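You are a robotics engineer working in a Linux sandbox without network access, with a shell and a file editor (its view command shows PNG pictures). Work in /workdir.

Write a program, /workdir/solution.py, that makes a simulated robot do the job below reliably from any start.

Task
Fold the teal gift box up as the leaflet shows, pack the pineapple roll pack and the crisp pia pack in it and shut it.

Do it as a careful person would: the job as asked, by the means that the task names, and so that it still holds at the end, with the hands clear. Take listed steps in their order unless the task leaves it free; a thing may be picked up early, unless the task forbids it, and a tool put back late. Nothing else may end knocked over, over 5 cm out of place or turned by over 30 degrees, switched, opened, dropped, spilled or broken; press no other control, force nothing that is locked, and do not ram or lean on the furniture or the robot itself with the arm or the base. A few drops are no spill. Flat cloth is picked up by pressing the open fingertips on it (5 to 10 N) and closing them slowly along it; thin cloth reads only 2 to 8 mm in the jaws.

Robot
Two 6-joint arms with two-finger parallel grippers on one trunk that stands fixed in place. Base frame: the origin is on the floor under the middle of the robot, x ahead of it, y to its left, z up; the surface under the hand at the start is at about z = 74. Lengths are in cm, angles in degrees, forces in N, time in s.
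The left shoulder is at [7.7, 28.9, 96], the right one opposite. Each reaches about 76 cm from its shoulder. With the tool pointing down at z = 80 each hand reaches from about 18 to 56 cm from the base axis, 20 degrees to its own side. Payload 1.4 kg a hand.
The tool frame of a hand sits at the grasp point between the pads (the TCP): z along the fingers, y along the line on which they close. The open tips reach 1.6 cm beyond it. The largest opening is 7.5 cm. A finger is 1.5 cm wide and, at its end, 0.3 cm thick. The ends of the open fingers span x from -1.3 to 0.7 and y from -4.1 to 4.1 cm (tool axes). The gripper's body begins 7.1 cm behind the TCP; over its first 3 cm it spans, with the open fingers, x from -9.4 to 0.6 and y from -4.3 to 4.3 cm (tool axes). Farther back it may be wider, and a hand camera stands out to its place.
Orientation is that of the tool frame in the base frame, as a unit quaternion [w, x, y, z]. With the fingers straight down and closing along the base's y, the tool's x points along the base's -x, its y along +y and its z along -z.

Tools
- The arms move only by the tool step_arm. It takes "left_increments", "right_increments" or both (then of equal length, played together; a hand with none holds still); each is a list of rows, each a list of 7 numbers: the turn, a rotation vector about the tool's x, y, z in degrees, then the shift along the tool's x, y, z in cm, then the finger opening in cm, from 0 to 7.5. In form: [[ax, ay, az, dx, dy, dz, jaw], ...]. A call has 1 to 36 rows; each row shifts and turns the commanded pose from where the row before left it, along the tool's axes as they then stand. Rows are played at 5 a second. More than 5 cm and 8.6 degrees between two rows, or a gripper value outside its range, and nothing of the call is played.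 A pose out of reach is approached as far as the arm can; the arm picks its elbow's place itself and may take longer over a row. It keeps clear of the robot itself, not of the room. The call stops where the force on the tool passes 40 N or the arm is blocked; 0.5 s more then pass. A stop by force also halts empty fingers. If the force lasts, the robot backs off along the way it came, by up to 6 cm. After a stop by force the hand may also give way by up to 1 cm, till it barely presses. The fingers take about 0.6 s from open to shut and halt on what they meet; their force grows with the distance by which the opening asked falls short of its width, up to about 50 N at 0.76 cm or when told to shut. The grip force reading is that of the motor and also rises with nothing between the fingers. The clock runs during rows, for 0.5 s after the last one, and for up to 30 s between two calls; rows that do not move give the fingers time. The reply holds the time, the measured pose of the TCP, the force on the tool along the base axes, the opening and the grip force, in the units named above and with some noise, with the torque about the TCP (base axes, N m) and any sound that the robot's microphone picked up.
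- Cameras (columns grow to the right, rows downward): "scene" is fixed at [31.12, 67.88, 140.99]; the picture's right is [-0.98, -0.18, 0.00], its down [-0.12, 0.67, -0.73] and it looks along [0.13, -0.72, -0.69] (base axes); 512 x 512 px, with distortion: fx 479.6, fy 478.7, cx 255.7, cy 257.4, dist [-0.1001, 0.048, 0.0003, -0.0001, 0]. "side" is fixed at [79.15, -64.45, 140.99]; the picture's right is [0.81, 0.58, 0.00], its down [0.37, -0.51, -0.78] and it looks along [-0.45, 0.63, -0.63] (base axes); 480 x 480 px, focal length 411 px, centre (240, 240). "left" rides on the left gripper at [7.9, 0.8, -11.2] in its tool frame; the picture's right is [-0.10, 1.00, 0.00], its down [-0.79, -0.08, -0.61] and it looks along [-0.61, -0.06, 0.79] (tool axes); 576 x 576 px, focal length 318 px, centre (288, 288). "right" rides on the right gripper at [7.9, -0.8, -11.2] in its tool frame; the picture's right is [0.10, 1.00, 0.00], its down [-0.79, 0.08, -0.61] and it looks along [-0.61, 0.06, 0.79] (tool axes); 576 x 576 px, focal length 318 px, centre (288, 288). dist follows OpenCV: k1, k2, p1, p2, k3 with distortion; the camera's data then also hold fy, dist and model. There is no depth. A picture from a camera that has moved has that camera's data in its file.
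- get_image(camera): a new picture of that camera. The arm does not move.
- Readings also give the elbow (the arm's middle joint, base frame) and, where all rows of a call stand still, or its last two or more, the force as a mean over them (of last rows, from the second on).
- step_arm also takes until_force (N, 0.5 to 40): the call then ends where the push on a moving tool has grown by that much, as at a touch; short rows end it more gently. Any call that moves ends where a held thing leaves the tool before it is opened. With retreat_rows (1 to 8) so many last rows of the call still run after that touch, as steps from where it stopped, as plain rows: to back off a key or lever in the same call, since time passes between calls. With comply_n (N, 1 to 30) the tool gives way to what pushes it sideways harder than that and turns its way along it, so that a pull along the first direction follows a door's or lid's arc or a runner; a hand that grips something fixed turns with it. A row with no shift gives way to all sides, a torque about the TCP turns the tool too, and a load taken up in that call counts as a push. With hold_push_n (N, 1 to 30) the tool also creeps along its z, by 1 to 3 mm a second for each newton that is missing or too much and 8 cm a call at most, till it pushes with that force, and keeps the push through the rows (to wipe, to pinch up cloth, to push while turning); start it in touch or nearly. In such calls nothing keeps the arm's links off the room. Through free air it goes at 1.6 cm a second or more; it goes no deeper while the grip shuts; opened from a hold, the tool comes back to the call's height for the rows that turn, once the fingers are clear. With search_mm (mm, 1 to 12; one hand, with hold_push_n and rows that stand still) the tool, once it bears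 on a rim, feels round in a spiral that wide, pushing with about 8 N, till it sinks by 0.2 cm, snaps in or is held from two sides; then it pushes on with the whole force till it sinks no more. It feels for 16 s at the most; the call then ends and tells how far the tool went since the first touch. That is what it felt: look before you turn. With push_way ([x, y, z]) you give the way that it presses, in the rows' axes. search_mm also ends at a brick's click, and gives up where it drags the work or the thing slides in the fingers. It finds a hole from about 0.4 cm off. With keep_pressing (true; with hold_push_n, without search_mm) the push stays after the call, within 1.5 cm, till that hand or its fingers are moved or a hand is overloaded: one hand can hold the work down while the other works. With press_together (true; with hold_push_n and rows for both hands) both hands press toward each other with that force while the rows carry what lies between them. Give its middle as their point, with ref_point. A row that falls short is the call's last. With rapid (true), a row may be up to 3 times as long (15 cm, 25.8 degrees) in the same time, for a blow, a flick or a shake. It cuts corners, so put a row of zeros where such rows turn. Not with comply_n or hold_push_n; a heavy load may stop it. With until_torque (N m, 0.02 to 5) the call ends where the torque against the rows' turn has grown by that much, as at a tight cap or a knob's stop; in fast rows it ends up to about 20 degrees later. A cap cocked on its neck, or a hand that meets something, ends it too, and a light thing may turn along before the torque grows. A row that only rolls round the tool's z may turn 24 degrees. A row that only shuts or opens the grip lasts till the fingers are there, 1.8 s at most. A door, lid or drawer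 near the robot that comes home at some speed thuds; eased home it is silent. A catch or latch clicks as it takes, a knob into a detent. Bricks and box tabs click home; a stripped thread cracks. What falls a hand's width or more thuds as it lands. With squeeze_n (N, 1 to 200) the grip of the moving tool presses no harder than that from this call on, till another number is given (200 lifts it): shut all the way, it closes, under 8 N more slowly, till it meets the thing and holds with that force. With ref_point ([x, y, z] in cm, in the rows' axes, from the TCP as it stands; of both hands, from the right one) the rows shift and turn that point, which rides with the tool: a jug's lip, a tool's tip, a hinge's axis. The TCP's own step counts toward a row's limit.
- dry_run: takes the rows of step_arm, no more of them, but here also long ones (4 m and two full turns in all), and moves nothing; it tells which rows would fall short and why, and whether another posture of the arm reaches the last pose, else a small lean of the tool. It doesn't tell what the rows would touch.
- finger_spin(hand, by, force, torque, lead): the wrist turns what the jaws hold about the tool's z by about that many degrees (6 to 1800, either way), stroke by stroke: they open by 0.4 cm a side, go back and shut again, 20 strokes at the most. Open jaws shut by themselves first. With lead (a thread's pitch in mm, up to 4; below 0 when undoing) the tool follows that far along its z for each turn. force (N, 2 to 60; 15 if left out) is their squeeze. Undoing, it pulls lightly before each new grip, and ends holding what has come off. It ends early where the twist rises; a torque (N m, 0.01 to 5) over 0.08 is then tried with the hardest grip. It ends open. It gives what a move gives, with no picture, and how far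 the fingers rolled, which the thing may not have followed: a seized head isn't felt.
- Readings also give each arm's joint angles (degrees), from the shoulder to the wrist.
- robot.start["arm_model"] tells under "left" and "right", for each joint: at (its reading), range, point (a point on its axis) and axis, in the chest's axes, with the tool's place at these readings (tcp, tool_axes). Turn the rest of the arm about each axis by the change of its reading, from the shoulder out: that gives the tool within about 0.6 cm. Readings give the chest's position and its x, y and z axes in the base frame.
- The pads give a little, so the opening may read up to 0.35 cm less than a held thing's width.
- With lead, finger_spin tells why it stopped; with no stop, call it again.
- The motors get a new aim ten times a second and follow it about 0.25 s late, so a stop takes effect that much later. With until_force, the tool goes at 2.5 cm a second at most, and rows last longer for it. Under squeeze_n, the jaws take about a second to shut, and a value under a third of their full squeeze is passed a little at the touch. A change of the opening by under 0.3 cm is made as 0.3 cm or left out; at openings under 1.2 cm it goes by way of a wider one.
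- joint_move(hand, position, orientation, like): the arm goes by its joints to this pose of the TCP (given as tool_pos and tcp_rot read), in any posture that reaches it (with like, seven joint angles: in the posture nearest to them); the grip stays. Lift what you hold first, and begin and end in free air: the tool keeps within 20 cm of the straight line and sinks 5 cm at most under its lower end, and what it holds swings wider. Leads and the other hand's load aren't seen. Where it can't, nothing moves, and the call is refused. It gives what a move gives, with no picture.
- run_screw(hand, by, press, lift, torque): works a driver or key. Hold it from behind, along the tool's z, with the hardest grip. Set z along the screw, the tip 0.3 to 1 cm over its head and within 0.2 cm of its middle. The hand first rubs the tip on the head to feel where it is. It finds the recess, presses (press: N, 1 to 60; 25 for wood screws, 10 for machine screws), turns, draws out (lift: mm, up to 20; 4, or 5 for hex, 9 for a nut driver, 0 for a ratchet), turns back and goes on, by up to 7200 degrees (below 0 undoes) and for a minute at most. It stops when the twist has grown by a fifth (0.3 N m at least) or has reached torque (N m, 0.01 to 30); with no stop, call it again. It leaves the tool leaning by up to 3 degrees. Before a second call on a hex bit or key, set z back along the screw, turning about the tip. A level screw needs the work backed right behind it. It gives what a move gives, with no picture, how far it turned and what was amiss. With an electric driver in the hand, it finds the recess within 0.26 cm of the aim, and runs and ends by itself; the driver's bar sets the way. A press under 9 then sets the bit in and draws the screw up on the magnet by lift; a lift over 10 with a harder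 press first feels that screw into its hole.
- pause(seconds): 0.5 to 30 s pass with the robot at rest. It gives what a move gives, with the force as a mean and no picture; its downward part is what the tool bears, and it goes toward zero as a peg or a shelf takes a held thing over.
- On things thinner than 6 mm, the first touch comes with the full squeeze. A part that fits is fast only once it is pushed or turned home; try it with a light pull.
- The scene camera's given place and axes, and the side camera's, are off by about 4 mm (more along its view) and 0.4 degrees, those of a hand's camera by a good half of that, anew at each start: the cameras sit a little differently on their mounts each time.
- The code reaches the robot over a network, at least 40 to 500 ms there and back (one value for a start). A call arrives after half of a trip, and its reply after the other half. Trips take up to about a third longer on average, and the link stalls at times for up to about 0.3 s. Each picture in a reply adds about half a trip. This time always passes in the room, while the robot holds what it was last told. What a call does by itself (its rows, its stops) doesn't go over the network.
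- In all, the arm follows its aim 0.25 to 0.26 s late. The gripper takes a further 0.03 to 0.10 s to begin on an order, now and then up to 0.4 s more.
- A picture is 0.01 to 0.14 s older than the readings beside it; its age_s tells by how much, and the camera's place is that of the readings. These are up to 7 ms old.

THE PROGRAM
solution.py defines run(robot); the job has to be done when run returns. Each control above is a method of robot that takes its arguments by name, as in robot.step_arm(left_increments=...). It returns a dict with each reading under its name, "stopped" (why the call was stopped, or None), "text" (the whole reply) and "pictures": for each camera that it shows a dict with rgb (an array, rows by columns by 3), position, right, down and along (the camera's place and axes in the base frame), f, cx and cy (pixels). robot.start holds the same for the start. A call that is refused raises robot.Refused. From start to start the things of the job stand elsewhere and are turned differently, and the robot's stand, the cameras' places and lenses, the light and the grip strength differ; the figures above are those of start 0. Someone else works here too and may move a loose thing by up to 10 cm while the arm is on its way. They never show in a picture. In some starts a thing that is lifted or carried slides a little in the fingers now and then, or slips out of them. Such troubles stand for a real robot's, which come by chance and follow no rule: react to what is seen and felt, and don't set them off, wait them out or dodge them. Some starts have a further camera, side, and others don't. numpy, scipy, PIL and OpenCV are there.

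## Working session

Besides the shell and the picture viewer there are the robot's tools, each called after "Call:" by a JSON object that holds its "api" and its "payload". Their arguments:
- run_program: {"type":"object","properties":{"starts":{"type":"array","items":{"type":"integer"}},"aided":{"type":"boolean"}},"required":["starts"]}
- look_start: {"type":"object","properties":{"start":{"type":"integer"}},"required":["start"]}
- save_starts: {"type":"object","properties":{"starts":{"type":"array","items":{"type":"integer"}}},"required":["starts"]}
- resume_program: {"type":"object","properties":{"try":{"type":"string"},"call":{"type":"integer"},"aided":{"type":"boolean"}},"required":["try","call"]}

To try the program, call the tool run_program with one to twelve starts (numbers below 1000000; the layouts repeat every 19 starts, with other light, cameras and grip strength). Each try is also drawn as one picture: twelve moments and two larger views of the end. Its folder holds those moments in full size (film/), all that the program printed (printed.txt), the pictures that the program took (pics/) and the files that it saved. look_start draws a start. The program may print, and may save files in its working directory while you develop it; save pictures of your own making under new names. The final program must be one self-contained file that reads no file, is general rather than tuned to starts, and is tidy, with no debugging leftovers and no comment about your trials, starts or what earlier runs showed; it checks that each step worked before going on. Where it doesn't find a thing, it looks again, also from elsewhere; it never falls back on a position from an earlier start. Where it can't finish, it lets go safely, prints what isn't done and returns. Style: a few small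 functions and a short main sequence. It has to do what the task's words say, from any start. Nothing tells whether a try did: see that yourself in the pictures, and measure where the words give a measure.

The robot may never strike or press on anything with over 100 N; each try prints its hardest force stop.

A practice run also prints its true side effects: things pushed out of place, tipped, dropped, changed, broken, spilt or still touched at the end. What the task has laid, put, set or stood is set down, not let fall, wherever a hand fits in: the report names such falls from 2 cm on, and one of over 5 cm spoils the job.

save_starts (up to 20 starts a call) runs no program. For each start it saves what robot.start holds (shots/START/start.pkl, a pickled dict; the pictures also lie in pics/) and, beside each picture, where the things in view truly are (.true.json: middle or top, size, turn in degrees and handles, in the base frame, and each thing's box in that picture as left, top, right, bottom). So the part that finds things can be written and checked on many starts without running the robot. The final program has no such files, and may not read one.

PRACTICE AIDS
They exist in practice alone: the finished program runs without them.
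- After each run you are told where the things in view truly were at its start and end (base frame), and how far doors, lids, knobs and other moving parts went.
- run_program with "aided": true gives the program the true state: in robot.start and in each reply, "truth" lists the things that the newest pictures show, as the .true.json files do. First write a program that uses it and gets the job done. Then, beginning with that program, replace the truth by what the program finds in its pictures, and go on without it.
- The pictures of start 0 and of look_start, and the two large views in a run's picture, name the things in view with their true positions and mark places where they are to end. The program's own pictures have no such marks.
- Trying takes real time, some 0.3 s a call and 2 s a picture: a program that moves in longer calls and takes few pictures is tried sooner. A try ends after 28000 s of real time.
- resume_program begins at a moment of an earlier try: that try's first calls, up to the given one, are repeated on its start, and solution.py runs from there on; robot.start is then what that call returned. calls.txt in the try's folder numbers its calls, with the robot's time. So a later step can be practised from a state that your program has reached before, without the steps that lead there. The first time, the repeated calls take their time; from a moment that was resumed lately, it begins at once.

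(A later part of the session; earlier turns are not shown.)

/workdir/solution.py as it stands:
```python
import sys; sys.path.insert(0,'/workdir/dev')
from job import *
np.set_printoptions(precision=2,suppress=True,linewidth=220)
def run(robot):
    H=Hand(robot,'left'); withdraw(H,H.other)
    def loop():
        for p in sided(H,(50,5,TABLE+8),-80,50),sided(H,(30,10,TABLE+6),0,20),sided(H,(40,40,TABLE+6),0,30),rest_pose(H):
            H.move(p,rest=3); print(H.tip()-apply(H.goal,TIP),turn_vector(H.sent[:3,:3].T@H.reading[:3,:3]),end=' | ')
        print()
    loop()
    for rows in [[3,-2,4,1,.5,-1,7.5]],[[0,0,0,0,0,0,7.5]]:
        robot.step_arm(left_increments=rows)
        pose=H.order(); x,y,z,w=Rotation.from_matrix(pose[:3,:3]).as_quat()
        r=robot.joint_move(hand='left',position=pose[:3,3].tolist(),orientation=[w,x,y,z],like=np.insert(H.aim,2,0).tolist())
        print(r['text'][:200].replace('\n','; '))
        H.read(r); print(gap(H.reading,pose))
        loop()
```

```bash
cd /workdir && cat dev/core.py && cat dev/hz.py
```

```text
import re
from contextlib import suppress

import cv2
import numpy as np
from scipy.optimize import lsq_linear
from scipy.spatial.transform import Rotation

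TABLE = 74.0
JOINTS = [0, 1, 3, 4, 5, 6]
STICTION = np.array([.42, .95, .88, .9, .7, .75])
SAG = np.array([0, -.15, -.17, 0, 0, 0])
STIFFNESS = np.array([75, 75, 75, 11, 10, 10.])
DOWN = np.diag([-1., 1, -1])
TIP = np.array([.6, 0, 1.3])
BULK = np.array([(7.9, 0, -11.2, 19.4), (0, 0, 0, 20.8)]  # points of the hand, each with the least x that clears the trunk
                + [(x, y, z, least) for x, z, least in ((0, 1, 17), (0, -7, 18.9), (-9.4, -8, 18.9)) for y in (-4.2, 4.2)])
OPEN = 7.5
EX, EY, EZ = np.eye(3)


class Trouble(Exception):
    """A step cannot be carried on."""


def turn(axis, degrees):
    return cv2.Rodrigues(np.radians(degrees) * np.asarray(axis, float))[0]


def turn_vector(rotation):
    return np.degrees(Rotation.from_matrix(rotation).as_rotvec())


def frame(rotation=np.eye(3), origin=(0, 0, 0)):
    pose = np.eye(4)
    pose[:3, :3], pose[:3, 3] = rotation, origin
    return pose


def moved(pose, x=0., y=0., z=0.):
    return frame(origin=(x, y, z)) @ pose


def apply(pose, points):
    return np.asarray(points, float) @ pose[:3, :3].T + pose[:3, 3]


def gap(a, b):
    """Distance and angle between two poses."""
    cosine = (np.trace(a[:3, :3].T @ b[:3, :3]) - 1) / 2
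    return np.linalg.norm(a[:3, 3] - b[:3, 3]), np.degrees(np.arccos(np.clip(cosine, -1, 1)))


def blend(a, b, share):
    twist = turn_vector(a[:3, :3].T @ b[:3, :3])
    return frame(a[:3, :3] @ turn(twist, share), a[:3, 3] + share * (b[:3, 3] - a[:3, 3]))


def attitude(heading, pitch=25, lean=0):
    """Fingers down, tilted to point along the heading by pitch and to its left by lean."""
    return turn(EZ, heading) @ turn(EX, lean) @ turn(EY, -pitch) @ DOWN


def hand_at(point, rotation, aside=0.):
    """The tool pose that puts the fingertip, or a point aside of it, at a point."""
    return frame(rotation, np.asarray(point, float) - rotation @ (TIP + aside * EY))


class Arm:
    """Kinematics of one arm, its calibration and what it was last told."""

    def __init__(self, start, side):
        chest, model = np.array(start['chest position']), start['arm_model'][side]
        self.side, self.sign = side, 1 if side == 'left' else -1
        self.zero = np.array(model['at'])[JOINTS]
        self.low, self.high = (np.array(model['range'])[JOINTS] + [3, -3]).T
        self.low[2] = 22
        self.pivots = np.array(model['point'])[JOINTS] + chest
        axes = np.array(model['axis'])[JOINTS]
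        self.axes = axes / np.linalg.norm(axes, axis=1)[:, None]
        self.home = frame(Rotation.from_matrix(np.array(model['tool_axes']).T).as_matrix(), model['tcp'] + chest)
        self.error, self.levelled = np.zeros(9), 0.
        self.jaw = OPEN
        self.read(start)
        self.sent = self.reading
        self.rebase()

    def chain(self, joints):
        link, axes, pivots = np.eye(4), [], []
        for axis, pivot, angle in zip(self.axes, self.pivots, joints - self.zero):
            axes.append(link[:3, :3] @ axis)
            pivots.append(apply(link, pivot))
            rotation = turn(axis, angle)
            link = link @ frame(rotation, pivot - rotation @ pivot)
        return link @ self.home, np.array(axes), np.array(pivots)

    def invert(self, pose, joints, offset=0):
        limits = np.array([self.low, self.high]) + offset
        joints = np.clip(joints, *limits)
        for stride in 30 * .8 ** np.arange(25):
            now, axes, pivots = self.chain(joints)
            miss = np.r_[pose[:3, 3] - now[:3, 3], 7 * np.radians(turn_vector(pose[:3, :3] @ now[:3, :3].T))]
            if np.linalg.norm(miss) < .005:
                break
            slope = np.r_[np.cross(axes, now[:3, 3] - pivots).T, 7 * axes.T]
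            joints = joints + lsq_linear(np.radians(slope), miss, np.clip(limits - joints, -stride, stride), 'bvls').x
        return joints, np.linalg.norm(miss)

    def droop(self, joints):
        """How far the hand's weight bends the wrist beyond its reading."""
        pose, axes, pivots = self.chain(joints)
        return .09 * np.cross(apply(pose, (-2, 0, -14)) - pivots[3], -EZ) @ axes[3] * np.eye(6)[3]

    def true_pose(self, joints=None, error=None):
        joints = self.joints if joints is None else joints
        error = self.error if error is None else error
        return frame(origin=error[6:]) @ self.chain(joints + error[:6] + self.droop(joints))[0]

    def solve(self, pose, near):
        """The joint readings at which the tool truly has this pose, and by how much they miss it."""
        offset = self.error[:6] + self.droop(near)
        joints, miss = self.invert(frame(origin=-self.error[6:]) @ pose, near + offset, offset)
        return joints - self.error[:6] - self.droop(joints - offset), miss

    def leeway(self, pose):
        """The degrees left to the nearest joint's stop at a pose; below zero where it is out of reach or too near the trunk."""
        joints, miss = self.solve(pose, self.solve(pose, self.zero)[0])
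        return min(*joints - self.low, *self.high - joints, 4 * self.room(joints)) - 8 * miss

    def room(self, joints):
        """How far hand, camera and wrist stay clear of the trunk."""
        pose, _, pivots = self.chain(joints)
        x, y, z = apply(pose, BULK[:, :3]).T
        return min(*x - BULK[:, 3] + np.maximum(np.abs(y) - 46, 0) + 4.8 * (z > 88.5), pivots[3, 0] - 19.9)

    def read(self, reply):
        w, x, y, z = reply[self.side + '_tcp_rot']
        self.reading = frame(Rotation.from_quat([x, y, z, w]).as_matrix(), reply[self.side + '_tool_pos'])
        self.joints = self.invert(self.reading, np.array(reply[self.side + '_joint angles'])[JOINTS])[0]
        self.width, self.squeeze = reply[self.side + '_width'], reply[self.side + '_gripper_force']

    def rebase(self):
        """Carry on from where the arm stands."""
        self.aim, self.goal = self.joints, self.true_pose()
        self.drag, self.trim, self.push = np.zeros(6), np.zeros(6), np.zeros(3)

    def order(self):
        """The pose to command so that the soft joints come to their aim against friction and load."""
        pose, axes, pivots = self.chain(self.aim)
        torque = np.cross(axes, (apply(pose, TIP) - pivots) / 100) @ self.push
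        joints = self.aim + self.drag + self.trim + SAG + np.degrees(torque / STIFFNESS)
        return moved(self.chain(joints)[0], x=max(-self.room(joints), 0))

    def orders(self, count=1):
        return count * [(self.order(), float(self.jaw))]

    def rows(self, pose, jaw):
        """Rows from the last commanded pose to this one."""
        start, self.sent = self.sent, pose
        distance, angle = gap(start, pose)
        count = int(max(distance / 4.8, angle / 8.3)) + 1
        twist, shift = turn_vector(start[:3, :3].T @ pose[:3, :3]) / count, (pose[:3, 3] - start[:3, 3]) / count
        return [[*twist.tolist(), *(shift @ start[:3, :3] @ turn(twist, i)).tolist(), jaw] for i in range(count)]

    def links(self):
        """Points along the arm from the shoulder to the wrist."""
        pivots = self.chain(self.joints)[2]
        return np.vstack([np.linspace(pivots[i], pivots[i + 1], 7) for i in (1, 2)])

    def tip(self, aside=0.):
        return apply(self.true_pose(), TIP + aside * EY)

    def lag(self):
        return np.linalg.norm(self.tip() - apply(self.true_pose(self.aim), TIP))

    def level(self, height):
        """Correct the calibration by a touch: the fingertip stands at this height."""
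        total = np.clip(self.levelled + height - self.tip()[2], -.35, .35)
        self.error[8] += total - self.levelled
        self.levelled = total
        self.goal = self.true_pose(self.aim)


class Hand(Arm):
    """An arm that moves."""

    def __init__(self, robot, side, other=None):
        super().__init__(robot.start, side)
        self.robot, self.clicks, self.astray = robot, 0, False
        self.other = other or Hand(robot, 'right' if side == 'left' else 'left', self)

    def plan(self, *poses, jaw=None, push=(0, 0, 0), step=3., swing=7., rest=1):
        """Orders through the poses, with an opening and a force to exert: one for all poses or one for each."""
        pushes = np.broadcast_to(np.asarray(push, float), (len(poses), 3))
        jaws = np.broadcast_to(self.jaw if jaw is None else jaw, len(poses))
        way, aim, goal, force, opening = [], self.aim, self.goal, self.push, jaws[0]
        for pose, wanted, width in zip(poses, pushes, jaws):
            distance, angle = gap(goal, pose)
            travel = np.abs(self.solve(pose, aim)[0] - aim).max()
            count = int(max(distance / step, angle / swing, travel / step / 3.5, np.linalg.norm(wanted - force) / 9)) + 1
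            for share in np.arange(1, count + 1) / count:
                aim, miss = self.solve(blend(goal, pose, share), aim)
                if miss > 6:
                    raise Trouble(f'the {self.side} hand cannot reach {np.round(pose[:3, 3])}')
                way.append((aim, force + share * (wanted - force), opening + share * (width - opening)))
            goal, force, opening = pose, wanted, width
        self.goal, orders = goal, []
        for aim, self.push, self.jaw in way:
            self.drag = np.clip(self.drag + 10 * (aim - self.aim), -STICTION, STICTION)
            self.aim, self.trim = aim, self.trim * .7
            orders += self.orders()
        return orders + self.orders(rest)

    def move(self, *poses, squeeze=None, **how):
        play({self: self.plan(*poses, **how)}, **({'squeeze_n': squeeze} if squeeze else {}))

    def settle(self, within=.15, tries=3, limit=2.):
        """Correct what friction and load have left of the way to the goal."""
        for _ in range(tries):
            if self.lag() < within:
                break
            if self.lag() > 5:
                raise Trouble(f'the {self.side} hand is caught')
            miss = self.aim - self.joints
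            off = np.abs(miss) > [.08, .1, .1, .2, .2, .3]
            onward = miss * self.drag > .5 * np.abs(miss) * STICTION
            self.trim = np.clip(self.trim + off * miss * np.where(onward, 1, .4), -limit * 20 / STIFFNESS ** .6, limit * 20 / STIFFNESS ** .6)
            self.drag = np.where(off, np.sign(miss) * STICTION, self.drag)
            play({self: self.orders(2)})

    def grip(self, jaw, squeeze=200, rest=4):
        self.jaw = jaw
        play({self: self.orders(rest)}, squeeze_n=squeeze)

    def realign(self):
        """A row that falls short shifts the pose from which the rows count. This sets it again, in free air."""
        self.sent = self.order()
        x, y, z, w = Rotation.from_matrix(self.sent[:3, :3]).as_quat()
        with suppress(self.robot.Refused):
            self.read(self.robot.joint_move(hand=self.side, position=self.sent[:3, 3].tolist(), orientation=[w, x, y, z],
                                            like=np.insert(self.aim, 2, 0).tolist()))
            self.astray = False


def play(plans, **options):
    """Play the orders of one hand or of both together."""
    robot, done, length = next(iter(plans)).robot, 0, max(map(len, plans.values()))
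    while done < length:
        rows, owners, before = {hand: [] for hand in plans}, [], {hand: hand.sent for hand in plans}
        while done < length and len(owners) < 33:
            new = {hand: hand.rows(*orders[min(done, len(orders) - 1)]) for hand, orders in plans.items()}
            count = max(map(len, new.values()))
            for hand in plans:
                rows[hand] += new[hand] + (count - len(new[hand])) * [[0.] * 6 + new[hand][-1][6:]]
            done += 1
            owners += count * [done]
        try:
            reply = robot.step_arm(**{hand.side + '_increments': rows[hand] for hand in plans}, **options)
        except robot.Refused as refusal:
            for hand in plans:
                hand.sent = before[hand]
            raise Trouble(str(refusal))
        lost = re.search(r'row (\d+).*held thing left', reply['stopped'] or '')
        short = re.search(r'short by ([\d.]+) cm and ([\d.]+) degrees', reply['text'])
        for hand in plans:
            hand.read(reply)
            hand.astray |= bool(short)
            if reply['stopped']:
                hand.sent = hand.reading
        hand.clicks = hand.other.clicks = hand.clicks + reply['text'].count('click')
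        if reply['stopped'] and hand.other not in plans:
            hand.other.read(reply)
            hand.other.sent = hand.other.reading
            play({hand.other: hand.other.orders()})
        if lost:
            done = owners[int(lost[1]) - 1]
        elif reply['stopped'] or short and (float(short[1]) > .3 or float(short[2]) > 8):
            raise Trouble(reply['stopped'] or f'the arm fell {short[0]}')
"""dev harness: logs every call and look, saves states for resuming"""
import sys,glob,pickle,os,traceback,time; sys.path.insert(0,'/workdir/dev')
import job
from job import *
np.set_printoptions(precision=2,suppress=True,linewidth=220)
SHORT={'front':'F','back':'B','left front ear':'LFe','right front ear':'RFe','left back ear':'LBe','right back ear':'RBe','left outer':'LO','left top':'LT','left inner':'LI','right outer':'RO','right top':'RT','right inner':'RI','lid':'lid','left wing':'LW','right wing':'RW','tuck':'tk'}
def short(n):
    n=n[14:].replace('wall top','top').replace(' wall','').replace('lid wing','wing').replace(' flap',''); return SHORT.get(n)
def caller():
    S=[f for f in traceback.extract_stack() if f.filename.endswith(('job.py','solution.py')) and f.name not in('run','insist','<lambda>','<dictcomp>','<genexpr>')]
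    return '>'.join(f.name for f in S[-2:])+(f':{S[-1].lineno}' if S else '')
class Spy:
    def __init__(s,robot): s._r=robot; s.start=robot.start; s.Refused=robot.Refused; s.n=0; s.box=None; s.ang={}; s.shown={}; s.tb=None; s.packs={}; s.out=open('log.txt','a'); s.clock=0; s.take(robot.start)
    def take(s,r):
        for t in r.get('truth') or []:
            n=t['name']
            if n=='teal gift box': s.tb=np.array([*t['centre'][:2],(t['yaw']+270)%360-180,t['tilt']]); s.fresh=True
            elif 'pack' in n: s.packs[n[:5]]=np.array([*t['centre'],t['yaw'],t['tilt']])
            elif short(n): s.ang[short(n)]=t['now']
    def log(s,*a): print(*a,file=s.out,flush=True)
    def __getattr__(s,n):
        f=getattr(s._r,n)
        def g(**k):
            s.n+=1
            try: r=f(**k)
            except s.Refused as e: s.log(f'! #{s.n} REFUSED {caller()} {str(e)[:300]}'); s.n-=1; raise
            s.take(r); s.clock=r.get('clock',s.clock)
            if n=='step_arm':
                o=[]
                for side,H in s.box.hands.items():
                    H.read(r)
                    if side+'_increments' in k: pickle.dump((s.n,side,caller(),H.aim,H.joints,H.drag,H.trim,H.push,np.array(k[side+'_increments'])),open('kin.pkl','ab'))
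                    if side+'_increments' in k: o.append(f"{side[0].upper()} at {apply(np.linalg.inv(s.box.pose),H.tip()).round(1)} err {(H.tip()-apply(H.goal,TIP)).round(1)} w {H.width:.2f}/{H.squeeze:.0f} F {np.round(r[side+'_contact_force'])} gap {gap(H.sent,H.reading)[0]:.1f}")
                s.log(f'  {s.n} {s.clock} {caller()}',*o,*[l for l in r['text'].split('\n') if l.startswith('heard')])
                if r['stopped'] or 'short' in r['text']: s.log(f'! #{s.n} {caller()}',r['stopped'],[l[:300] for l in r['text'].split('\n') if 'short' in l])
                if DEEP and any(d in caller() for d in DEEP): s.peek()
            return r
        return g
    def peek(s):
        s.ang={}; s.get_image(camera='side' if 'side' in s.box.cameras else 'scene'); s.log('      true',s.tb,' '.join(f'{k}={s.ang[k]:.0f}' for k in SHORT.values() if k in s.ang and abs(s.ang[k]-s.shown.get(k,0))>1)); s.shown.update({k:v for k,v in s.ang.items() if abs(v-s.shown.get(k,0))>1})
DEEP=()
def dump(box):
    keep=box.robot,box.views; box.views=[]
    for o in (box,*box.hands.values()): o.robot=None
    b=pickle.dumps(box); box.views=keep[1]
    for o in (box,*box.hands.values()): o.robot=keep[0]
    return b
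_look=Box.look
def look(box,*a,**k):
    s=box.robot; s.ang={}; s.fresh=False; pickle.dump((dump(box),a,{n:(list(v) if n=='cameras' else v) for n,v in k.items()}),open(f'pre{s.n+1}.pkl','wb')); n=s.n+1; _look(box,*a,**k)
    ev=np.hstack([v.covered(box.rims(box.state)) for v in box.views]); F=box.folds; o=[]
    for name,sh in SHORT.items():
        t=s.ang.get(sh)
        if name in box.fixed and abs((t or F[name])-F[name])<4: continue
        if abs(F[name])>3.5 or abs(t or 0)>3.5: o.append(f"{sh}={F[name]:.0f}"+('?' if box.spread(name)>5 else '')+('' if t is None else f'/{t:.0f}' if abs(t-F[name])>2.5 else '.'))
    s.log(f"#{n} {caller()} {box.state[:3].round(1)} d{(box.state[:3]-s.tb[:3]).round(1) if s.fresh else ''}"+(f' tilt {s.tb[3]}' if s.fresh and s.tb[3]>1 else '')+f" q{ev.sum()/(abs(ev).sum()+1e-9):.2f}",*o)
Box.look=look
def wrap(name):
    f=getattr(job,name)
    def g(views,colour,*a,**k):
        p=f(views,colour,*a,**k); s=SPY[0]
        s.log(f'#{s.n} {caller()} {name} {colour}',None if p is None else np.r_[p[:3,3],np.degrees(np.arctan2(p[1,0],p[0,0]))].round(1),'true',s.packs.get('pinea' if colour=='yellow' else 'crisp')); return p
    setattr(job,name,g)
wrap('find_pack'); wrap('fit_pack'); SPY=[None]
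def drive(robot,steps=None,parent=None,first=None,deep=(),at=None):
    """parent: run number; resumes at the step named first"""
    global DEEP; DEEP=deep
    s=SPY[0]=Spy(robot); steps=steps or [f for f,_ in job.STEPS]; start=os.getcwd().split('_')[-1]
    if parent:
        d=f'/workdir/runs/{parent}_{start}/'
        s.n,b=(at-1,pickle.load(open(d+f'pre{at}.pkl','rb'))[0]) if at else pickle.load(open(d+f'at_{first}.pkl','rb')); box=pickle.loads(b)
        for o in (box,*box.hands.values()): o.robot=s
        L,R=box.hands.values(); L.other,R.other=R,L
        for H in L,R: H.__dict__.setdefault('levelled',0.); H.clicks=0; H.astray=False
        box.__dict__.setdefault('fixed',set()); box.__dict__.setdefault('filled',False)
        names=[f.__name__ for f in steps]; steps=steps[names.index(first) if first in names else 0:]
    else: L=Hand(s,'left'); box=Box(s,[L,L.other])
    s.box=box
    for f in steps:
        pickle.dump((s.n,dump(box)),open(f'at_{f.__name__}.pkl','wb')); s.log(f'== {f.__name__} after call {s.n} t={s.clock}')
        try: f(box,*box.hands.values())
        except Trouble as e: print('STOP in',f.__name__,str(e)[:200]); s.log('== STOP',e); return
    pickle.dump((s.n,dump(box)),open('at_end.pkl','wb')); s.log(f'== end after call {s.n} t={s.clock}')
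```

```bash
cd /workdir && sed -n 306,330p dev/job.py && cat dev/model.py dev/sight.py
```

```text
    insist(box, 'lift the back wall', lambda: box['back'] > 30, lift, left, right)
    carry(box, left, 35.7)
    pry_front(box)
    for hand in right, left:
        pry(box, hand, hand.side + ' inner', (1, 20.9 * hand.sign), hand.sign * EY, 0, 15, 42, .75)


def twist_wall(box, hand, wall, grip, bend, least, leave):
    """Take a wall by its ear and hold it bent far over, until it stays standing."""
    ear = f'{hand.side} {wall} ear'

    def at(angle, out=0., sink=0., bent=None):
        bent = np.interp(angle, (40, 90, 157), (bend, 0, -22)) if bent is None else bent
        return moved(pose @ panel_pose(ear, {wall: angle, ear: bent}) @ moved(grip, y=hand.sign * out), z=-sink)

    def near(out):
        return hand_at(apply(at(max(box[wall], 27), out, bent=box[ear]), TIP), at(first)[:3, :3])

    pose, first = box.pose, max(box[wall], 41)
    hand.move(moved(at(75, 6), z=4), moved(near(3.5), z=2), jaw=2.6, squeeze=200, rest=3)
    box.look()
    pose = box.pose
    hand.move(near(3.5), step=1)
    hand.settle(.2, 2)
    hand.move(near(0), step=1)
from core import *

CARD = .3


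def mirrored(half):
    return half + [(x, -y) for x, y in half[::-1]]


def blank_panels():
    """Each panel of the flat blank: its parent, its crease (a point and an axis) and its outline."""
    ear = [(6.15, 8), (6.15, 13.4), (10, 13.4), (11.55, 10.7), (11.65, 8)]
    panels = {
        'base': (None, (0, 0), EX, mirrored([(-5.85, 8.25), (5.85, 8.25)])),
        'front': ('base', (-5.85, 0), EY, mirrored([(-10.85, .3), (-11.3, .9), (-11.85, 1), (-11.85, 8), (-5.85, 8)])),
        'back': ('base', (5.85, 0), -EY, mirrored([(5.85, 8), (11.95, 8)])),
        'lid': ('back', (11.95, 0), -EY, mirrored([(11.95, 7.2), (23.4, 7.2)])),
        'tuck': ('lid', (23.4, 0), -EY, mirrored([(23.4, 6.7), (26.8, 6.7), (27.9, 6.4), (28.55, 5.6), (28.8, 4.7)]))}
    for side, sign in ('left', 1), ('right', -1):
        for name, parent, outline in (
                ('front ear', 'front', [(-x, y) for x, y in ear[::-1]]),
                ('back ear', 'back', ear),
                ('wing', 'lid', [(12, 7.2), (12.6, 8.8), (13.5, 10), (15, 11.3), (16.8, 12.35), (20.6, 12.35), (22.7, 7.2)]),
                ('outer', 'base', [(-5.85, 8.25), (-5.85, 14.35), (5.85, 14.35), (5.85, 8.25)]),
                ('top', f'{side} outer', [(-5.6, 14.35), (-5.6, 15.1), (5.6, 15.1), (5.6, 14.35)]),
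                ('inner', f'{side} top', [(-5.4, 15.1), (-5.25, 20.9), (5.25, 20.9), (5.4, 15.1)])):
            outline = [(x, sign * y) for x, y in outline][::sign]
            panels[f'{side} {name}'] = (parent, outline[0], sign * EX, outline)
    return panels


PANELS = blank_panels()


def panel_pose(name, folds):
    """Where a panel of the flat blank goes in the box's frame when the creases stand at these angles."""
    parent, point, axis, _ = PANELS[name]
    if parent is None:
        return np.eye(4)
    pivot, rotation = np.array([*point, CARD / 2]), turn(axis, folds.get(name, 0))
    return panel_pose(parent, folds) @ frame(rotation, pivot - rotation @ pivot)
from model import *
from scipy.ndimage import map_coordinates
from scipy.spatial import cKDTree

FOLDS = list(PANELS)[1:]
FINGER = np.array([(.55, 4.49, -1), (.55, 4.03, 1.55), (.55, 3.76, 1.6), (-.3, 3.74, 1.6), (-2, 3.74, -.3)])
PACK_CORNERS = np.mgrid[-5:6:10, -2.6:3:5.2, 0:2:1.8].reshape(3, -1).T
SLIDE = {'x': 1.2, 'y': 1.2, 'yaw': 4}
SHRINK = 3


def twist(numbers):
    return frame(turn(numbers[3:6], 1), numbers[:3])


def place(x, y, yaw):
    return frame(turn(EZ, yaw), (x, y, TABLE))


def along_outline(corners, spacing):
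    """Evenly spaced points of a line through the corners, and the way that it runs at each."""
    points, ways = [], []
    for a, b in zip(corners, corners[1:]):
        count = int(np.linalg.norm(b - a) / spacing) + 1
        points += [a + (b - a) * (i + .5) / count for i in range(count)]
        ways += count * [(b - a) / np.linalg.norm(b - a)]
    return np.array(points), np.array(ways)


RIMS = [along_outline(np.array([(x, y, CARD / 2) for x, y in outline + outline[:1]]), .7) for *_, outline in PANELS.values()]
RIM, RIM_WAY = map(np.vstack, zip(*RIMS))
RIM_PANEL = np.repeat(np.arange(len(RIMS)), [len(points) for points, _ in RIMS])


def box_rims(box, folds):
    """The points along all panels' rims, with the rims' ways and the panels' normals there."""
    poses = np.array([box @ panel_pose(name, folds) for name in PANELS])[RIM_PANEL]
    points, ways = (np.einsum('nij,nj->ni', poses[:, :3, :3], vectors) for vectors in (RIM, RIM_WAY))
    return points + poses[:, :3, 3], ways, poses[:, :3, 2]


def sample(image, pixels):
    return map_coordinates(image, [pixels[..., 1], pixels[..., 0]], order=1, output=float)


def square_to(ways):
    return ways[:, ::-1] * [1, -1] / (np.linalg.norm(ways, axis=1, keepdims=True) + 1e-9)


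class View:
    """A picture with its camera."""

    def __init__(self, camera, picture):
        self.camera, self.lens = camera, picture
        axes = np.array([picture['right'], picture['down'], picture['along']]).T
        self.given = self.pose = frame(Rotation.from_matrix(axes).as_matrix(), picture['position'])
        self.red, self.green, self.blue = cv2.GaussianBlur(picture['rgb'].astype(np.float32), (0, 0), .7).transpose(2, 0, 1) + 8

    def project(self, points, pose=None):
        """Pixels and depths of points."""
        pose, lens = self.pose if pose is None else pose, self.lens
        local = (points - pose[:3, 3]) @ pose[:3, :3]
        rays = local[..., :2] / np.maximum(local[..., 2:], .5)
        if 'dist' in lens:
            radius = np.minimum((rays ** 2).sum(-1, keepdims=True), 1)
            rays = rays * (1 + lens['dist'][0] * radius + lens['dist'][1] * radius ** 2)
        return rays * (lens['f'], lens.get('fy', lens['f'])) + (lens['cx'] - .5, lens['cy'] - .5), local[..., 2]

    def sort_pixels(self, hiding):
        """Tell card (1) from what lies beside it (-1); the dark hands, and what is round the hiding points, are neither (0)."""
        teal = (self.green > 1.43 * self.red) & (self.blue < 1.3 * self.green)
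        teal = cv2.morphologyEx(teal.astype(np.uint8), cv2.MORPH_OPEN, np.ones((3, 3)))
        self.clear = (np.maximum(self.red, self.green) > 78).astype(np.uint8)
        for pixel, depth in zip(*self.project(hiding)):
            if depth > 7:
                cv2.circle(self.clear, pixel.astype(int), int(5.5 * self.lens['f'] / depth), 0, -1)
        self.evidence = np.where(teal, 1, -1. * self.clear).astype(np.float32)
        self.coarse = cv2.resize(self.evidence, None, fx=1 / SHRINK, fy=1 / SHRINK, interpolation=cv2.INTER_AREA)
        self.trace_edges(teal)

    def trace_edges(self, teal):
        """Where the card ends against something other than the robot, finer than a pixel."""
        contours = [line[:, 0] for line in cv2.findContours(teal, cv2.RETR_LIST, cv2.CHAIN_APPROX_NONE)[0] if len(line) > 30]
        points = np.vstack(contours + [np.zeros((1, 2))])
        normals = square_to(np.vstack([np.roll(line, 3, 0) - np.roll(line, -3, 0) for line in contours] + [np.zeros((1, 2))]))
        across = points[:, None] + normals[:, None] * np.arange(-3, 7.1, .5)[:, None]
        red, green = sample(self.red, across) + 1e-6, sample(self.green, across)
        tint = green - red * (green[:, 14:].sum(1) / red[:, 14:].sum(1))[:, None]
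        share = np.clip(tint[:, 1:14] / np.maximum(tint[:, :2].mean(1, keepdims=True), 1), 0, 1)
        keep = (sample(self.clear, across[:, 17]) > .5) & (tint[:, :2].mean(1) > .25 * green[:, :2].mean(1))
        self.edges = np.c_[points + normals * (share.sum(1, keepdims=True) / 2 - 2.75), normals][keep]

    def faces(self, rims, pose=None):
        """Pixels and depths of the rims of those faces of the card that are turned to the camera."""
        points, _, normals = rims
        eye = (self.pose if pose is None else pose)[:3, 3]
        side = np.sign(((eye - points) * normals).sum(1, keepdims=True))
        return *self.project(points + side * normals * CARD / 2, pose), side

    def paint(self, pixels, shrink=1):
        mask = np.zeros((self.coarse if shrink > 1 else self.evidence).shape, np.uint8)
        corners = (((pixels + .5) / shrink - .5) * 8).astype(np.int32)
        for number in range(len(PANELS)):
            cv2.fillPoly(mask, [corners[RIM_PANEL == number]], 1, shift=3)
        return mask

    def covered(self, rims):
        """The evidence that a box of this shape covers, in square cm."""
        pixels, depths, _ = self.faces(rims)
        return self.coarse[self.paint(pixels, SHRINK) > 0] * (SHRINK * np.abs(depths).mean() / self.lens['f']) ** 2

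    def silhouette(self, rims):
        """The rim points that lie on the box's outline in the picture: numbers, pixels, outward normals and depths."""
        pixels, depths, side = self.faces(rims)
        normals = side * square_to(self.faces((rims[0] + .01 * rims[1], *rims[1:]))[0] - pixels)
        mask, size = self.paint(pixels), np.array(self.evidence.shape[::-1])
        covered = sample(mask, pixels[:, None] + normals[:, None] * np.array([-3, -1.5, 2.5, 5, 8])[:, None]) > .5
        shown = (covered == [1, 1, 0, 0, 0]).all(1) & (depths > 5) & ((pixels > 8) & (pixels < size - 8)).all(1)
        return np.flatnonzero(shown), pixels[shown], normals[shown], depths[shown]

    def match(self, rims, reach):
        """Pair points of the box's outline with the nearest edges that run alike."""
        numbers, pixels, normals, depths = self.silhouette(rims)
        scale = np.array([1, 1, 1.5 * reach, 1.5 * reach])
        distances, nearest = cKDTree(self.edges * scale).query(np.c_[pixels, normals] * scale)
        near = distances < reach
        return numbers[near], self.edges[nearest[near], :2], normals[near], np.hypot(1, .12 * self.lens['f'] / depths[near])


def finger_mount(views, mount):
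    """Correct a hand camera's place on the gripper by where it sees the open fingers."""
    light = np.log(np.percentile([view.green for view in views], 70, axis=0))
    points, ways = along_outline(FINGER, .15)
    points, ways = np.r_[points, points * (1, -1, 1)], np.r_[ways, ways * (-1, 1, -1)]
    normals = square_to(views[0].project(points + .01 * ways, mount)[0] - views[0].project(points, mount)[0])
    grid = np.mgrid[-5:6, -5:6, -5:6].reshape(3, -1).T
    for step in .12, .03:
        pixels = views[0].project(points - step * grid[:, None], mount)[0]
        contrast = np.minimum(sample(light, pixels - 1.5 * normals) - sample(light, pixels + 1.5 * normals), .7)
        mount = frame(origin=step * grid[contrast.sum(1).argmax()]) @ mount
    return mount


class Box:
    """What is known of the box's place and creases and of the cameras' errors: a mean and its covariance."""
    ARM_ERROR = [1, .5, .6, 4, 2, 2.5, 1.8, .5, .4] + 3 * [.13] + 3 * [.22]
    STAND_ERROR = 3 * [.5] + 3 * [.45] + 3 * [0] + 3 * [.04] + 3 * [.03]

    def __init__(self, robot, hands):
        self.robot, self.hands = robot, {hand.side: hand for hand in hands}
        self.cameras = list(robot.start['pictures'])
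        self.mounts = {side: np.linalg.inv(hand.reading) @ View(side, robot.start['pictures'][side]).given for side, hand in self.hands.items()}
        self.given_mounts = dict(self.mounts)
        self.names = ['x', 'y', 'yaw', *FOLDS, *[(camera, i) for camera in self.cameras for i in range(15)]]
        self.prior = np.hstack([np.zeros(3 + len(FOLDS))] + [self.ARM_ERROR if camera in self.hands else self.STAND_ERROR for camera in self.cameras])
        self.state, self.covariance = np.zeros(len(self.names)), np.diag(self.prior ** 2)
        self.views, self.fixed, self.filled = [], set(), False

    def __getitem__(self, name):
        return self.state[self.names.index(name)]

    def spread(self, name):
        i = self.names.index(name)
        return np.sqrt(self.covariance[i, i])

    def doubt(self, name, spread, expected=None):
        """Forget what was seen of a number, which is now thought to be about as expected."""
        i = self.names.index(name)
        self.covariance[i] = self.covariance[:, i] = 0
        self.covariance[i, i] = spread ** 2
        self.state[i] = self.state[i] if expected is None else expected

    def fix(self, folds):
        """These creases are locked from now on."""
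        self.fixed |= set(folds)
        for name, angle in folds.items():
            self.doubt(name, 0, angle)

    @property
    def pose(self):
        return place(*self.state[:3])

    @property
    def folds(self):
        return dict(zip(FOLDS, self.state[3:]))

    def height(self, name):
        """How high the middle of a panel stands over the table."""
        return apply(panel_pose(name, self.folds), (*np.mean(PANELS[name][3], 0), CARD / 2))[2]

    def holds(self, pose):
        """Whether a place lies over the box's base."""
        return (np.abs(np.linalg.inv(self.pose) @ pose)[:2, 3] < (6, 8)).all()

    def rims(self, state):
        return box_rims(place(*state[:3]), dict(zip(FOLDS, state[3:])))

    def camera_pose(self, view, state):
        error, slop = np.split(state[self.names.index((view.camera, 0)):][:15], [9])
        if view.camera in self.hands:
            return self.hands[view.camera].true_pose(view.joints, error) @ self.mounts[view.camera] @ twist(slop)
        return view.given @ twist(error) @ twist(slop)

    def view(self, camera, picture=None):
        view = View(camera, picture or self.robot.get_image(camera=camera)['pictures'][camera])
        if camera in self.hands:
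            hand = self.hands[camera]
            view.joints = hand.invert(view.given @ np.linalg.inv(self.given_mounts[camera]), hand.joints)[0]
        strain = 4 if camera in self.hands and self.hands[camera].push.any() else 1
        for i in range(9, 15):
            self.doubt((camera, i), strain * self.prior[self.names.index((camera, i))], 0)
        view.pose = self.camera_pose(view, self.state)
        contents = [apply(self.pose, (0, 0, 2))] if self.filled else []
        view.sort_pixels(np.vstack([hand.links() for side, hand in self.hands.items() if side != camera] + contents))
        return view

    def search(self, views, reach, sweep):
        """Try places and turns of the box all about, and take the one that covers the most card."""
        for view in views:
            view.pose = self.camera_pose(view, self.state)
        inner = box_rims(np.eye(4), self.folds)[0]
        inner = np.vstack([.7 * inner[RIM_PANEL == i] + .3 * inner[RIM_PANEL == i].mean(0) for i in range(len(PANELS))])[::5]
        for step, reach, sweep in (2.5, reach, sweep), (.8, 3, 12):
            shifts = np.mgrid[-reach:reach + .1:step, -reach:reach + .1:step, 0:1].reshape(3, -1).T
            turns, scores = np.arange(-sweep, sweep + 1, 4 * step), []
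            for yaw in turns:
                points = apply(place(*self.state[:3] + (0, 0, yaw)), inner) + shifts[:, None]
                scores.append(sum(sample(view.coarse, view.project(points)[0] / SHRINK).sum(1) for view in views))
            best_turn, best_shift = np.unravel_index(np.argmax(scores), np.shape(scores))
            self.state[:3] += (*shifts[best_shift, :2], turns[best_turn])

    def scan(self, views):
        """A rough fit by area, one doubtful number after the other."""
        spreads = np.sqrt(np.diag(self.covariance))
        doubtful = [i for i in np.argsort(-spreads) if i < 3 + len(FOLDS) and spreads[i] > (.5 if i < 2 else 2 if i == 2 else 5)]

        def merit(state):
            rims = self.rims(state)
            return sum(view.covered(rims).sum() for view in views) - (((state - self.state)[doubtful] / spreads[doubtful]) ** 2).sum() / 2

        state = self.state.copy()
        for steps in np.linspace(-3, 3, 9), np.linspace(-1.2, 1.2, 7), np.linspace(-.4, .4, 5):
            for i in doubtful:
                state = max(state + np.outer(steps * spreads[i], np.eye(len(state))[i]), key=merit)
        return state

    def offsets(self, views, matches, state):
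        """How far each matched point of the outline lies outside its edge, in units of the edge's noise."""
        rims = self.rims(state)
        return np.hstack([((view.faces([part[numbers] for part in rims], self.camera_pose(view, state))[0] - edges) * normals).sum(1) / noise
                          for view, (numbers, edges, normals, noise) in zip(views, matches)])

    def fit(self, views, reaches=(16, 10, 6, 4, 3)):
        """Weigh the pictures' edges against what was known before."""
        live = np.flatnonzero(np.diag(self.covariance) > 0)
        known, state = np.linalg.inv(self.covariance[np.ix_(live, live)]), self.scan(views)
        for reach in reaches:
            rims = self.rims(state)
            for view in views:
                view.pose = self.camera_pose(view, state)
            matches = [view.match(rims, reach) for view in views]
            offsets = self.offsets(views, matches, state)
            slope = np.array([self.offsets(views, matches, state + .01 * unit) - offsets for unit in np.eye(len(state))[live]]).T / .01
            change = np.zeros(len(live))
            for _ in range(6):
                weighted = slope.T * .25 / (1 + ((offsets + slope @ change) / (reach / 5)) ** 2)
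                information = weighted @ slope + known
                change = -np.linalg.solve(information, weighted @ offsets + known @ (state - self.state)[live])
            state[live] += change
        self.state, self.covariance[np.ix_(live, live)] = state, np.linalg.inv(information)

    def cover(self, state):
        rims = self.rims(state)
        return sum(view.covered(rims).sum() for view in self.views)

    def fits(self):
        """Whether the box covers card, and little else, in the last pictures."""
        evidence = np.hstack([view.covered(self.rims(self.state)) for view in self.views])
        return evidence.sum() > max(.7 * np.abs(evidence).sum(), 60)

    def photograph(self, cameras=None):
        self.views = [self.view(camera) for camera in cameras or self.cameras]

    def look(self, expected=None, loose=1., creep=2., reaches=(16, 10, 6, 4, 3), cameras=None):
        """Measure the box anew. It may have slid, its creases may have crept, and some should now be as expected."""
        self.photograph(cameras)
        expected = expected or {}
        for name in set(FOLDS) - self.fixed:
            self.doubt(name, 15 if name in expected else creep, expected.get(name))
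        for name, spread in SLIDE.items() if loose else ():
            self.doubt(name, loose * spread, expected.get(name))
        before = self.state.copy(), self.covariance.copy()
        self.fit(self.views, reaches)
        if not self.fits():
            near = self.state, self.covariance
            self.state, self.covariance = before
            self.search(self.views, 12.5, 40)
            for name, spread in SLIDE.items():
                self.doubt(name, spread)
            self.fit(self.views, reaches)
            if self.cover(self.state) < self.cover(near[0]) + 20:
                self.state, self.covariance = near

    def measure(self, name):
        """Check the angle of a flap that may stand before other card, by the bare brown of its cut edge."""
        points, ways = along_outline(np.array([(x, y, CARD / 2) for x, y in PANELS[name][3]]), .4)
        across = points[:, None] + np.cross(ways, EZ)[:, None] * np.array([.8, .3, .15, 0, -.15, -.3])[:, None]

        def brown(view, angle):
            pixels = view.project(apply(self.pose @ panel_pose(name, {**self.folds, name: angle}), across))[0]
            tint = sample(view.red, pixels) / np.maximum(sample(view.green, pixels), 1)
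            return np.clip(tint[:, 1:].max(1) - tint[:, 0] - .06, 0, .2) @ (sample(view.evidence, pixels[:, 0]) > .5)

        def merit(angle):
            rims = box_rims(self.pose, {**self.folds, name: angle})
            return sum(brown(view, angle) + .3 * view.covered(rims).sum() for view in self.views)

        best = max(range(-25, 125, 3), key=merit)
        if abs(best - self[name]) > 10:
            self.doubt(name, 3, best)

    def calibrate_hands(self, final=False):
        """Hand what is known of the arms' errors over to them."""
        for side, hand in self.hands.items():
            hand.error = np.array([self[side, i] for i in range(9)])
            hand.goal = hand.true_pose(hand.aim)
            for i in range(9 * final):
                self.doubt((side, i), 0)


def pack_evidence(view, colour):
    """Where a picture shows a pack of this colour (1), card that may hide it (a little under 0), or something else (-1)."""
    warm, purple = view.red / view.green, view.red * view.blue / view.green ** 2
    shown = (purple < .75) & (warm > .92) if colour == 'yellow' else (purple > 1.3) & (warm > 1.3)
    shown = cv2.medianBlur(shown.astype(np.uint8), 3)
    evidence = np.minimum(view.evidence, -.4 * view.evidence)
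    for contour in cv2.findContours(shown, cv2.RETR_EXTERNAL, cv2.CHAIN_APPROX_SIMPLE)[0]:
        cv2.fillConvexPoly(evidence, cv2.convexHull(contour), 1)
    return evidence


def pack_cover(views, evidences, pose):
    """The evidence that a pack at this pose covers, in square cm; near views count for more."""
    covered = []
    for view, evidence in zip(views, evidences):
        pixels, depths = view.project(apply(pose, PACK_CORNERS))
        mask = cv2.fillConvexPoly(np.zeros(evidence.shape, np.uint8), cv2.convexHull((8 * pixels).astype(np.int32)), 1, shift=3)
        covered.append(evidence[mask > 0] * (depths.min() > 3) * 25 * depths.mean() / view.lens['f'] ** 2)
    return np.hstack(covered)


def fit_pack(views, colour, pose, freedom=(5, 0, 1), least=.6):
    """Shift and turn a pack's pose until it fits the pictures; None if they do not show it there."""
    evidences = [pack_evidence(view, colour) for view in views]
    for step in 2, 1, .6, .3, .15, .07:
        for unit in np.diag([.5, .5, .5, 5, 5, 12])[list(freedom)]:
            trials = [pose @ twist(count * step * unit) for count in (0, -1, 1, -2, 2, -3, 3)]
            pose = max(trials, key=lambda trial: pack_cover(views, evidences, trial).sum())
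    covered = pack_cover(views, evidences, pose)
    return pose if covered.sum() > max(least * np.abs(covered).sum(), 6) else None


def find_pack(views, colour):
    """The pose of a pack that lies somewhere on the table, or None."""
    grid = np.mgrid[14:72:1., -62:63:1., TABLE + 1:TABLE + 2].transpose(1, 2, 3, 0)[:, :, 0]
    votes = sum(sample(np.maximum(pack_evidence(view, colour), -.3), view.project(grid)[0]) for view in views)
    x, y, _ = grid.reshape(-1, 3)[cv2.GaussianBlur(votes, (0, 0), 2).argmax()]
    return fit_pack(views, colour, place(x, y, 0), least=.45)
```

```bash
cd /workdir && cat dev/harness dev/lg dev/ll dev/lc dev/latch.py; time dev/py dev/fk.py 4 5 | grep -v '{}$' | tail -20
```

```text
#!/bin/bash
# usage: dev/harness "args to hz.drive after robot"
cat > /workdir/solution.py <<EOT
import sys; sys.path.insert(0,'/workdir/dev')
import hz
from job import *
def run(robot): hz.drive(robot${1:+,$1})
EOT
cat /workdir/solution.py
#!/bin/bash
# dev/lg RUN [from-step]: looks and stops of all starts of a run
for d in /workdir/runs/$1_start*; do echo "--- ${d##*_}"; sed -n "/^== ${2:-survey}/,\$p" $d/log.txt | grep -E '^[#!=]' | grep -vE "${3:-survey:}" | sed -E 's/ after call / @/; s/\[ +/[/g; s/ +/ /g; s/^(#[0-9]+) [a-z_<>]*>/\1 /' | cut -c1-190; done
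#!/bin/bash
# dev/ll RUN START FROM TO: calls
awk -v a=$3 -v b=$4 '{n=$1; if($1=="!") n=$2; sub(/^#/,"",n); if(n ~ /^[0-9]+$/) c=n+0; if(c>=a&&c<=b) print}' /workdir/runs/$1_start$2/log.txt | sed -E 's/\[ +/[/g; s/ +\]/]/g; s/ +/ /g; s/ [a-z_<]*>/ /; s/\.( |\])/\1/g; s/-0( |\])/0\1/g; s/^ ([0-9]+) [0-9.]+ /\1 /' | cut -c1-210
#!/bin/bash
# dev/lc RUN [STARTS]: looks of the closing
r=$1; shift; for d in $(if [ $# = 0 ]; then ls -d /workdir/runs/${r}_*; else for s in $@; do echo /workdir/runs/${r}_start$s; done; fi); do echo "--- ${d##*/}"; sed -n '/== close_box/,$p' $d/log.txt | grep -E '^(#|==|!)' | sed -E 's/ (L|R)(T|I|W)=[^ ]*//g; s/ [a-z_]*>/ /; s/:[0-9]+ \[ */ [/; s/ q[01]\.[0-9]*//; s/ d\[[^]]*\]//; s/ +/ /g' | cut -c1-150; done
import re,glob,sys
for d in sorted(sum((glob.glob(f'/workdir/runs/{r}_start*') for r in sys.argv[1:]),[])):
    L=open(d+'/log.txt').read().split('\n'); o=''; on=False
    for i,l in enumerate(L):
        if 'follow' in l and 'lean_lid' in L[i-1]: on=True; o+='\n'+d[14:]+' '+l.split()[3]+' '+' '.join(re.findall(r' ([FB]=\S+)',L[i-1]))+' '; continue
        if on and 'withdraw' in l: on=False
        m=re.search(r'at \[(.*?)\] err.* w (\S+) F \[(.*?)\]',l)
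        if on and m and float(m[2].split('/')[0])<2.5: o+=f"| y{abs(float(m[1].split()[1]))} z{m[1].split()[2]} {m[2]} fz{m[3].split()[2][:-1]} "+'*'*l.count('click')
    print(o,end='')
4 t=889 dq4 [2, 1] {'bend_tuck:558 r off 0.1': 6.5, 'catch_tuck:600 r off 0.1': 6.5, 'catch_tuck:602 r off 0.2': 9.2}
5 t=897 dq4 [1, -3] {'catch_tuck:602 r off 0.1': 5.3}
real	0m8.734s
user	0m16.652s
sys	0m0.083s
```

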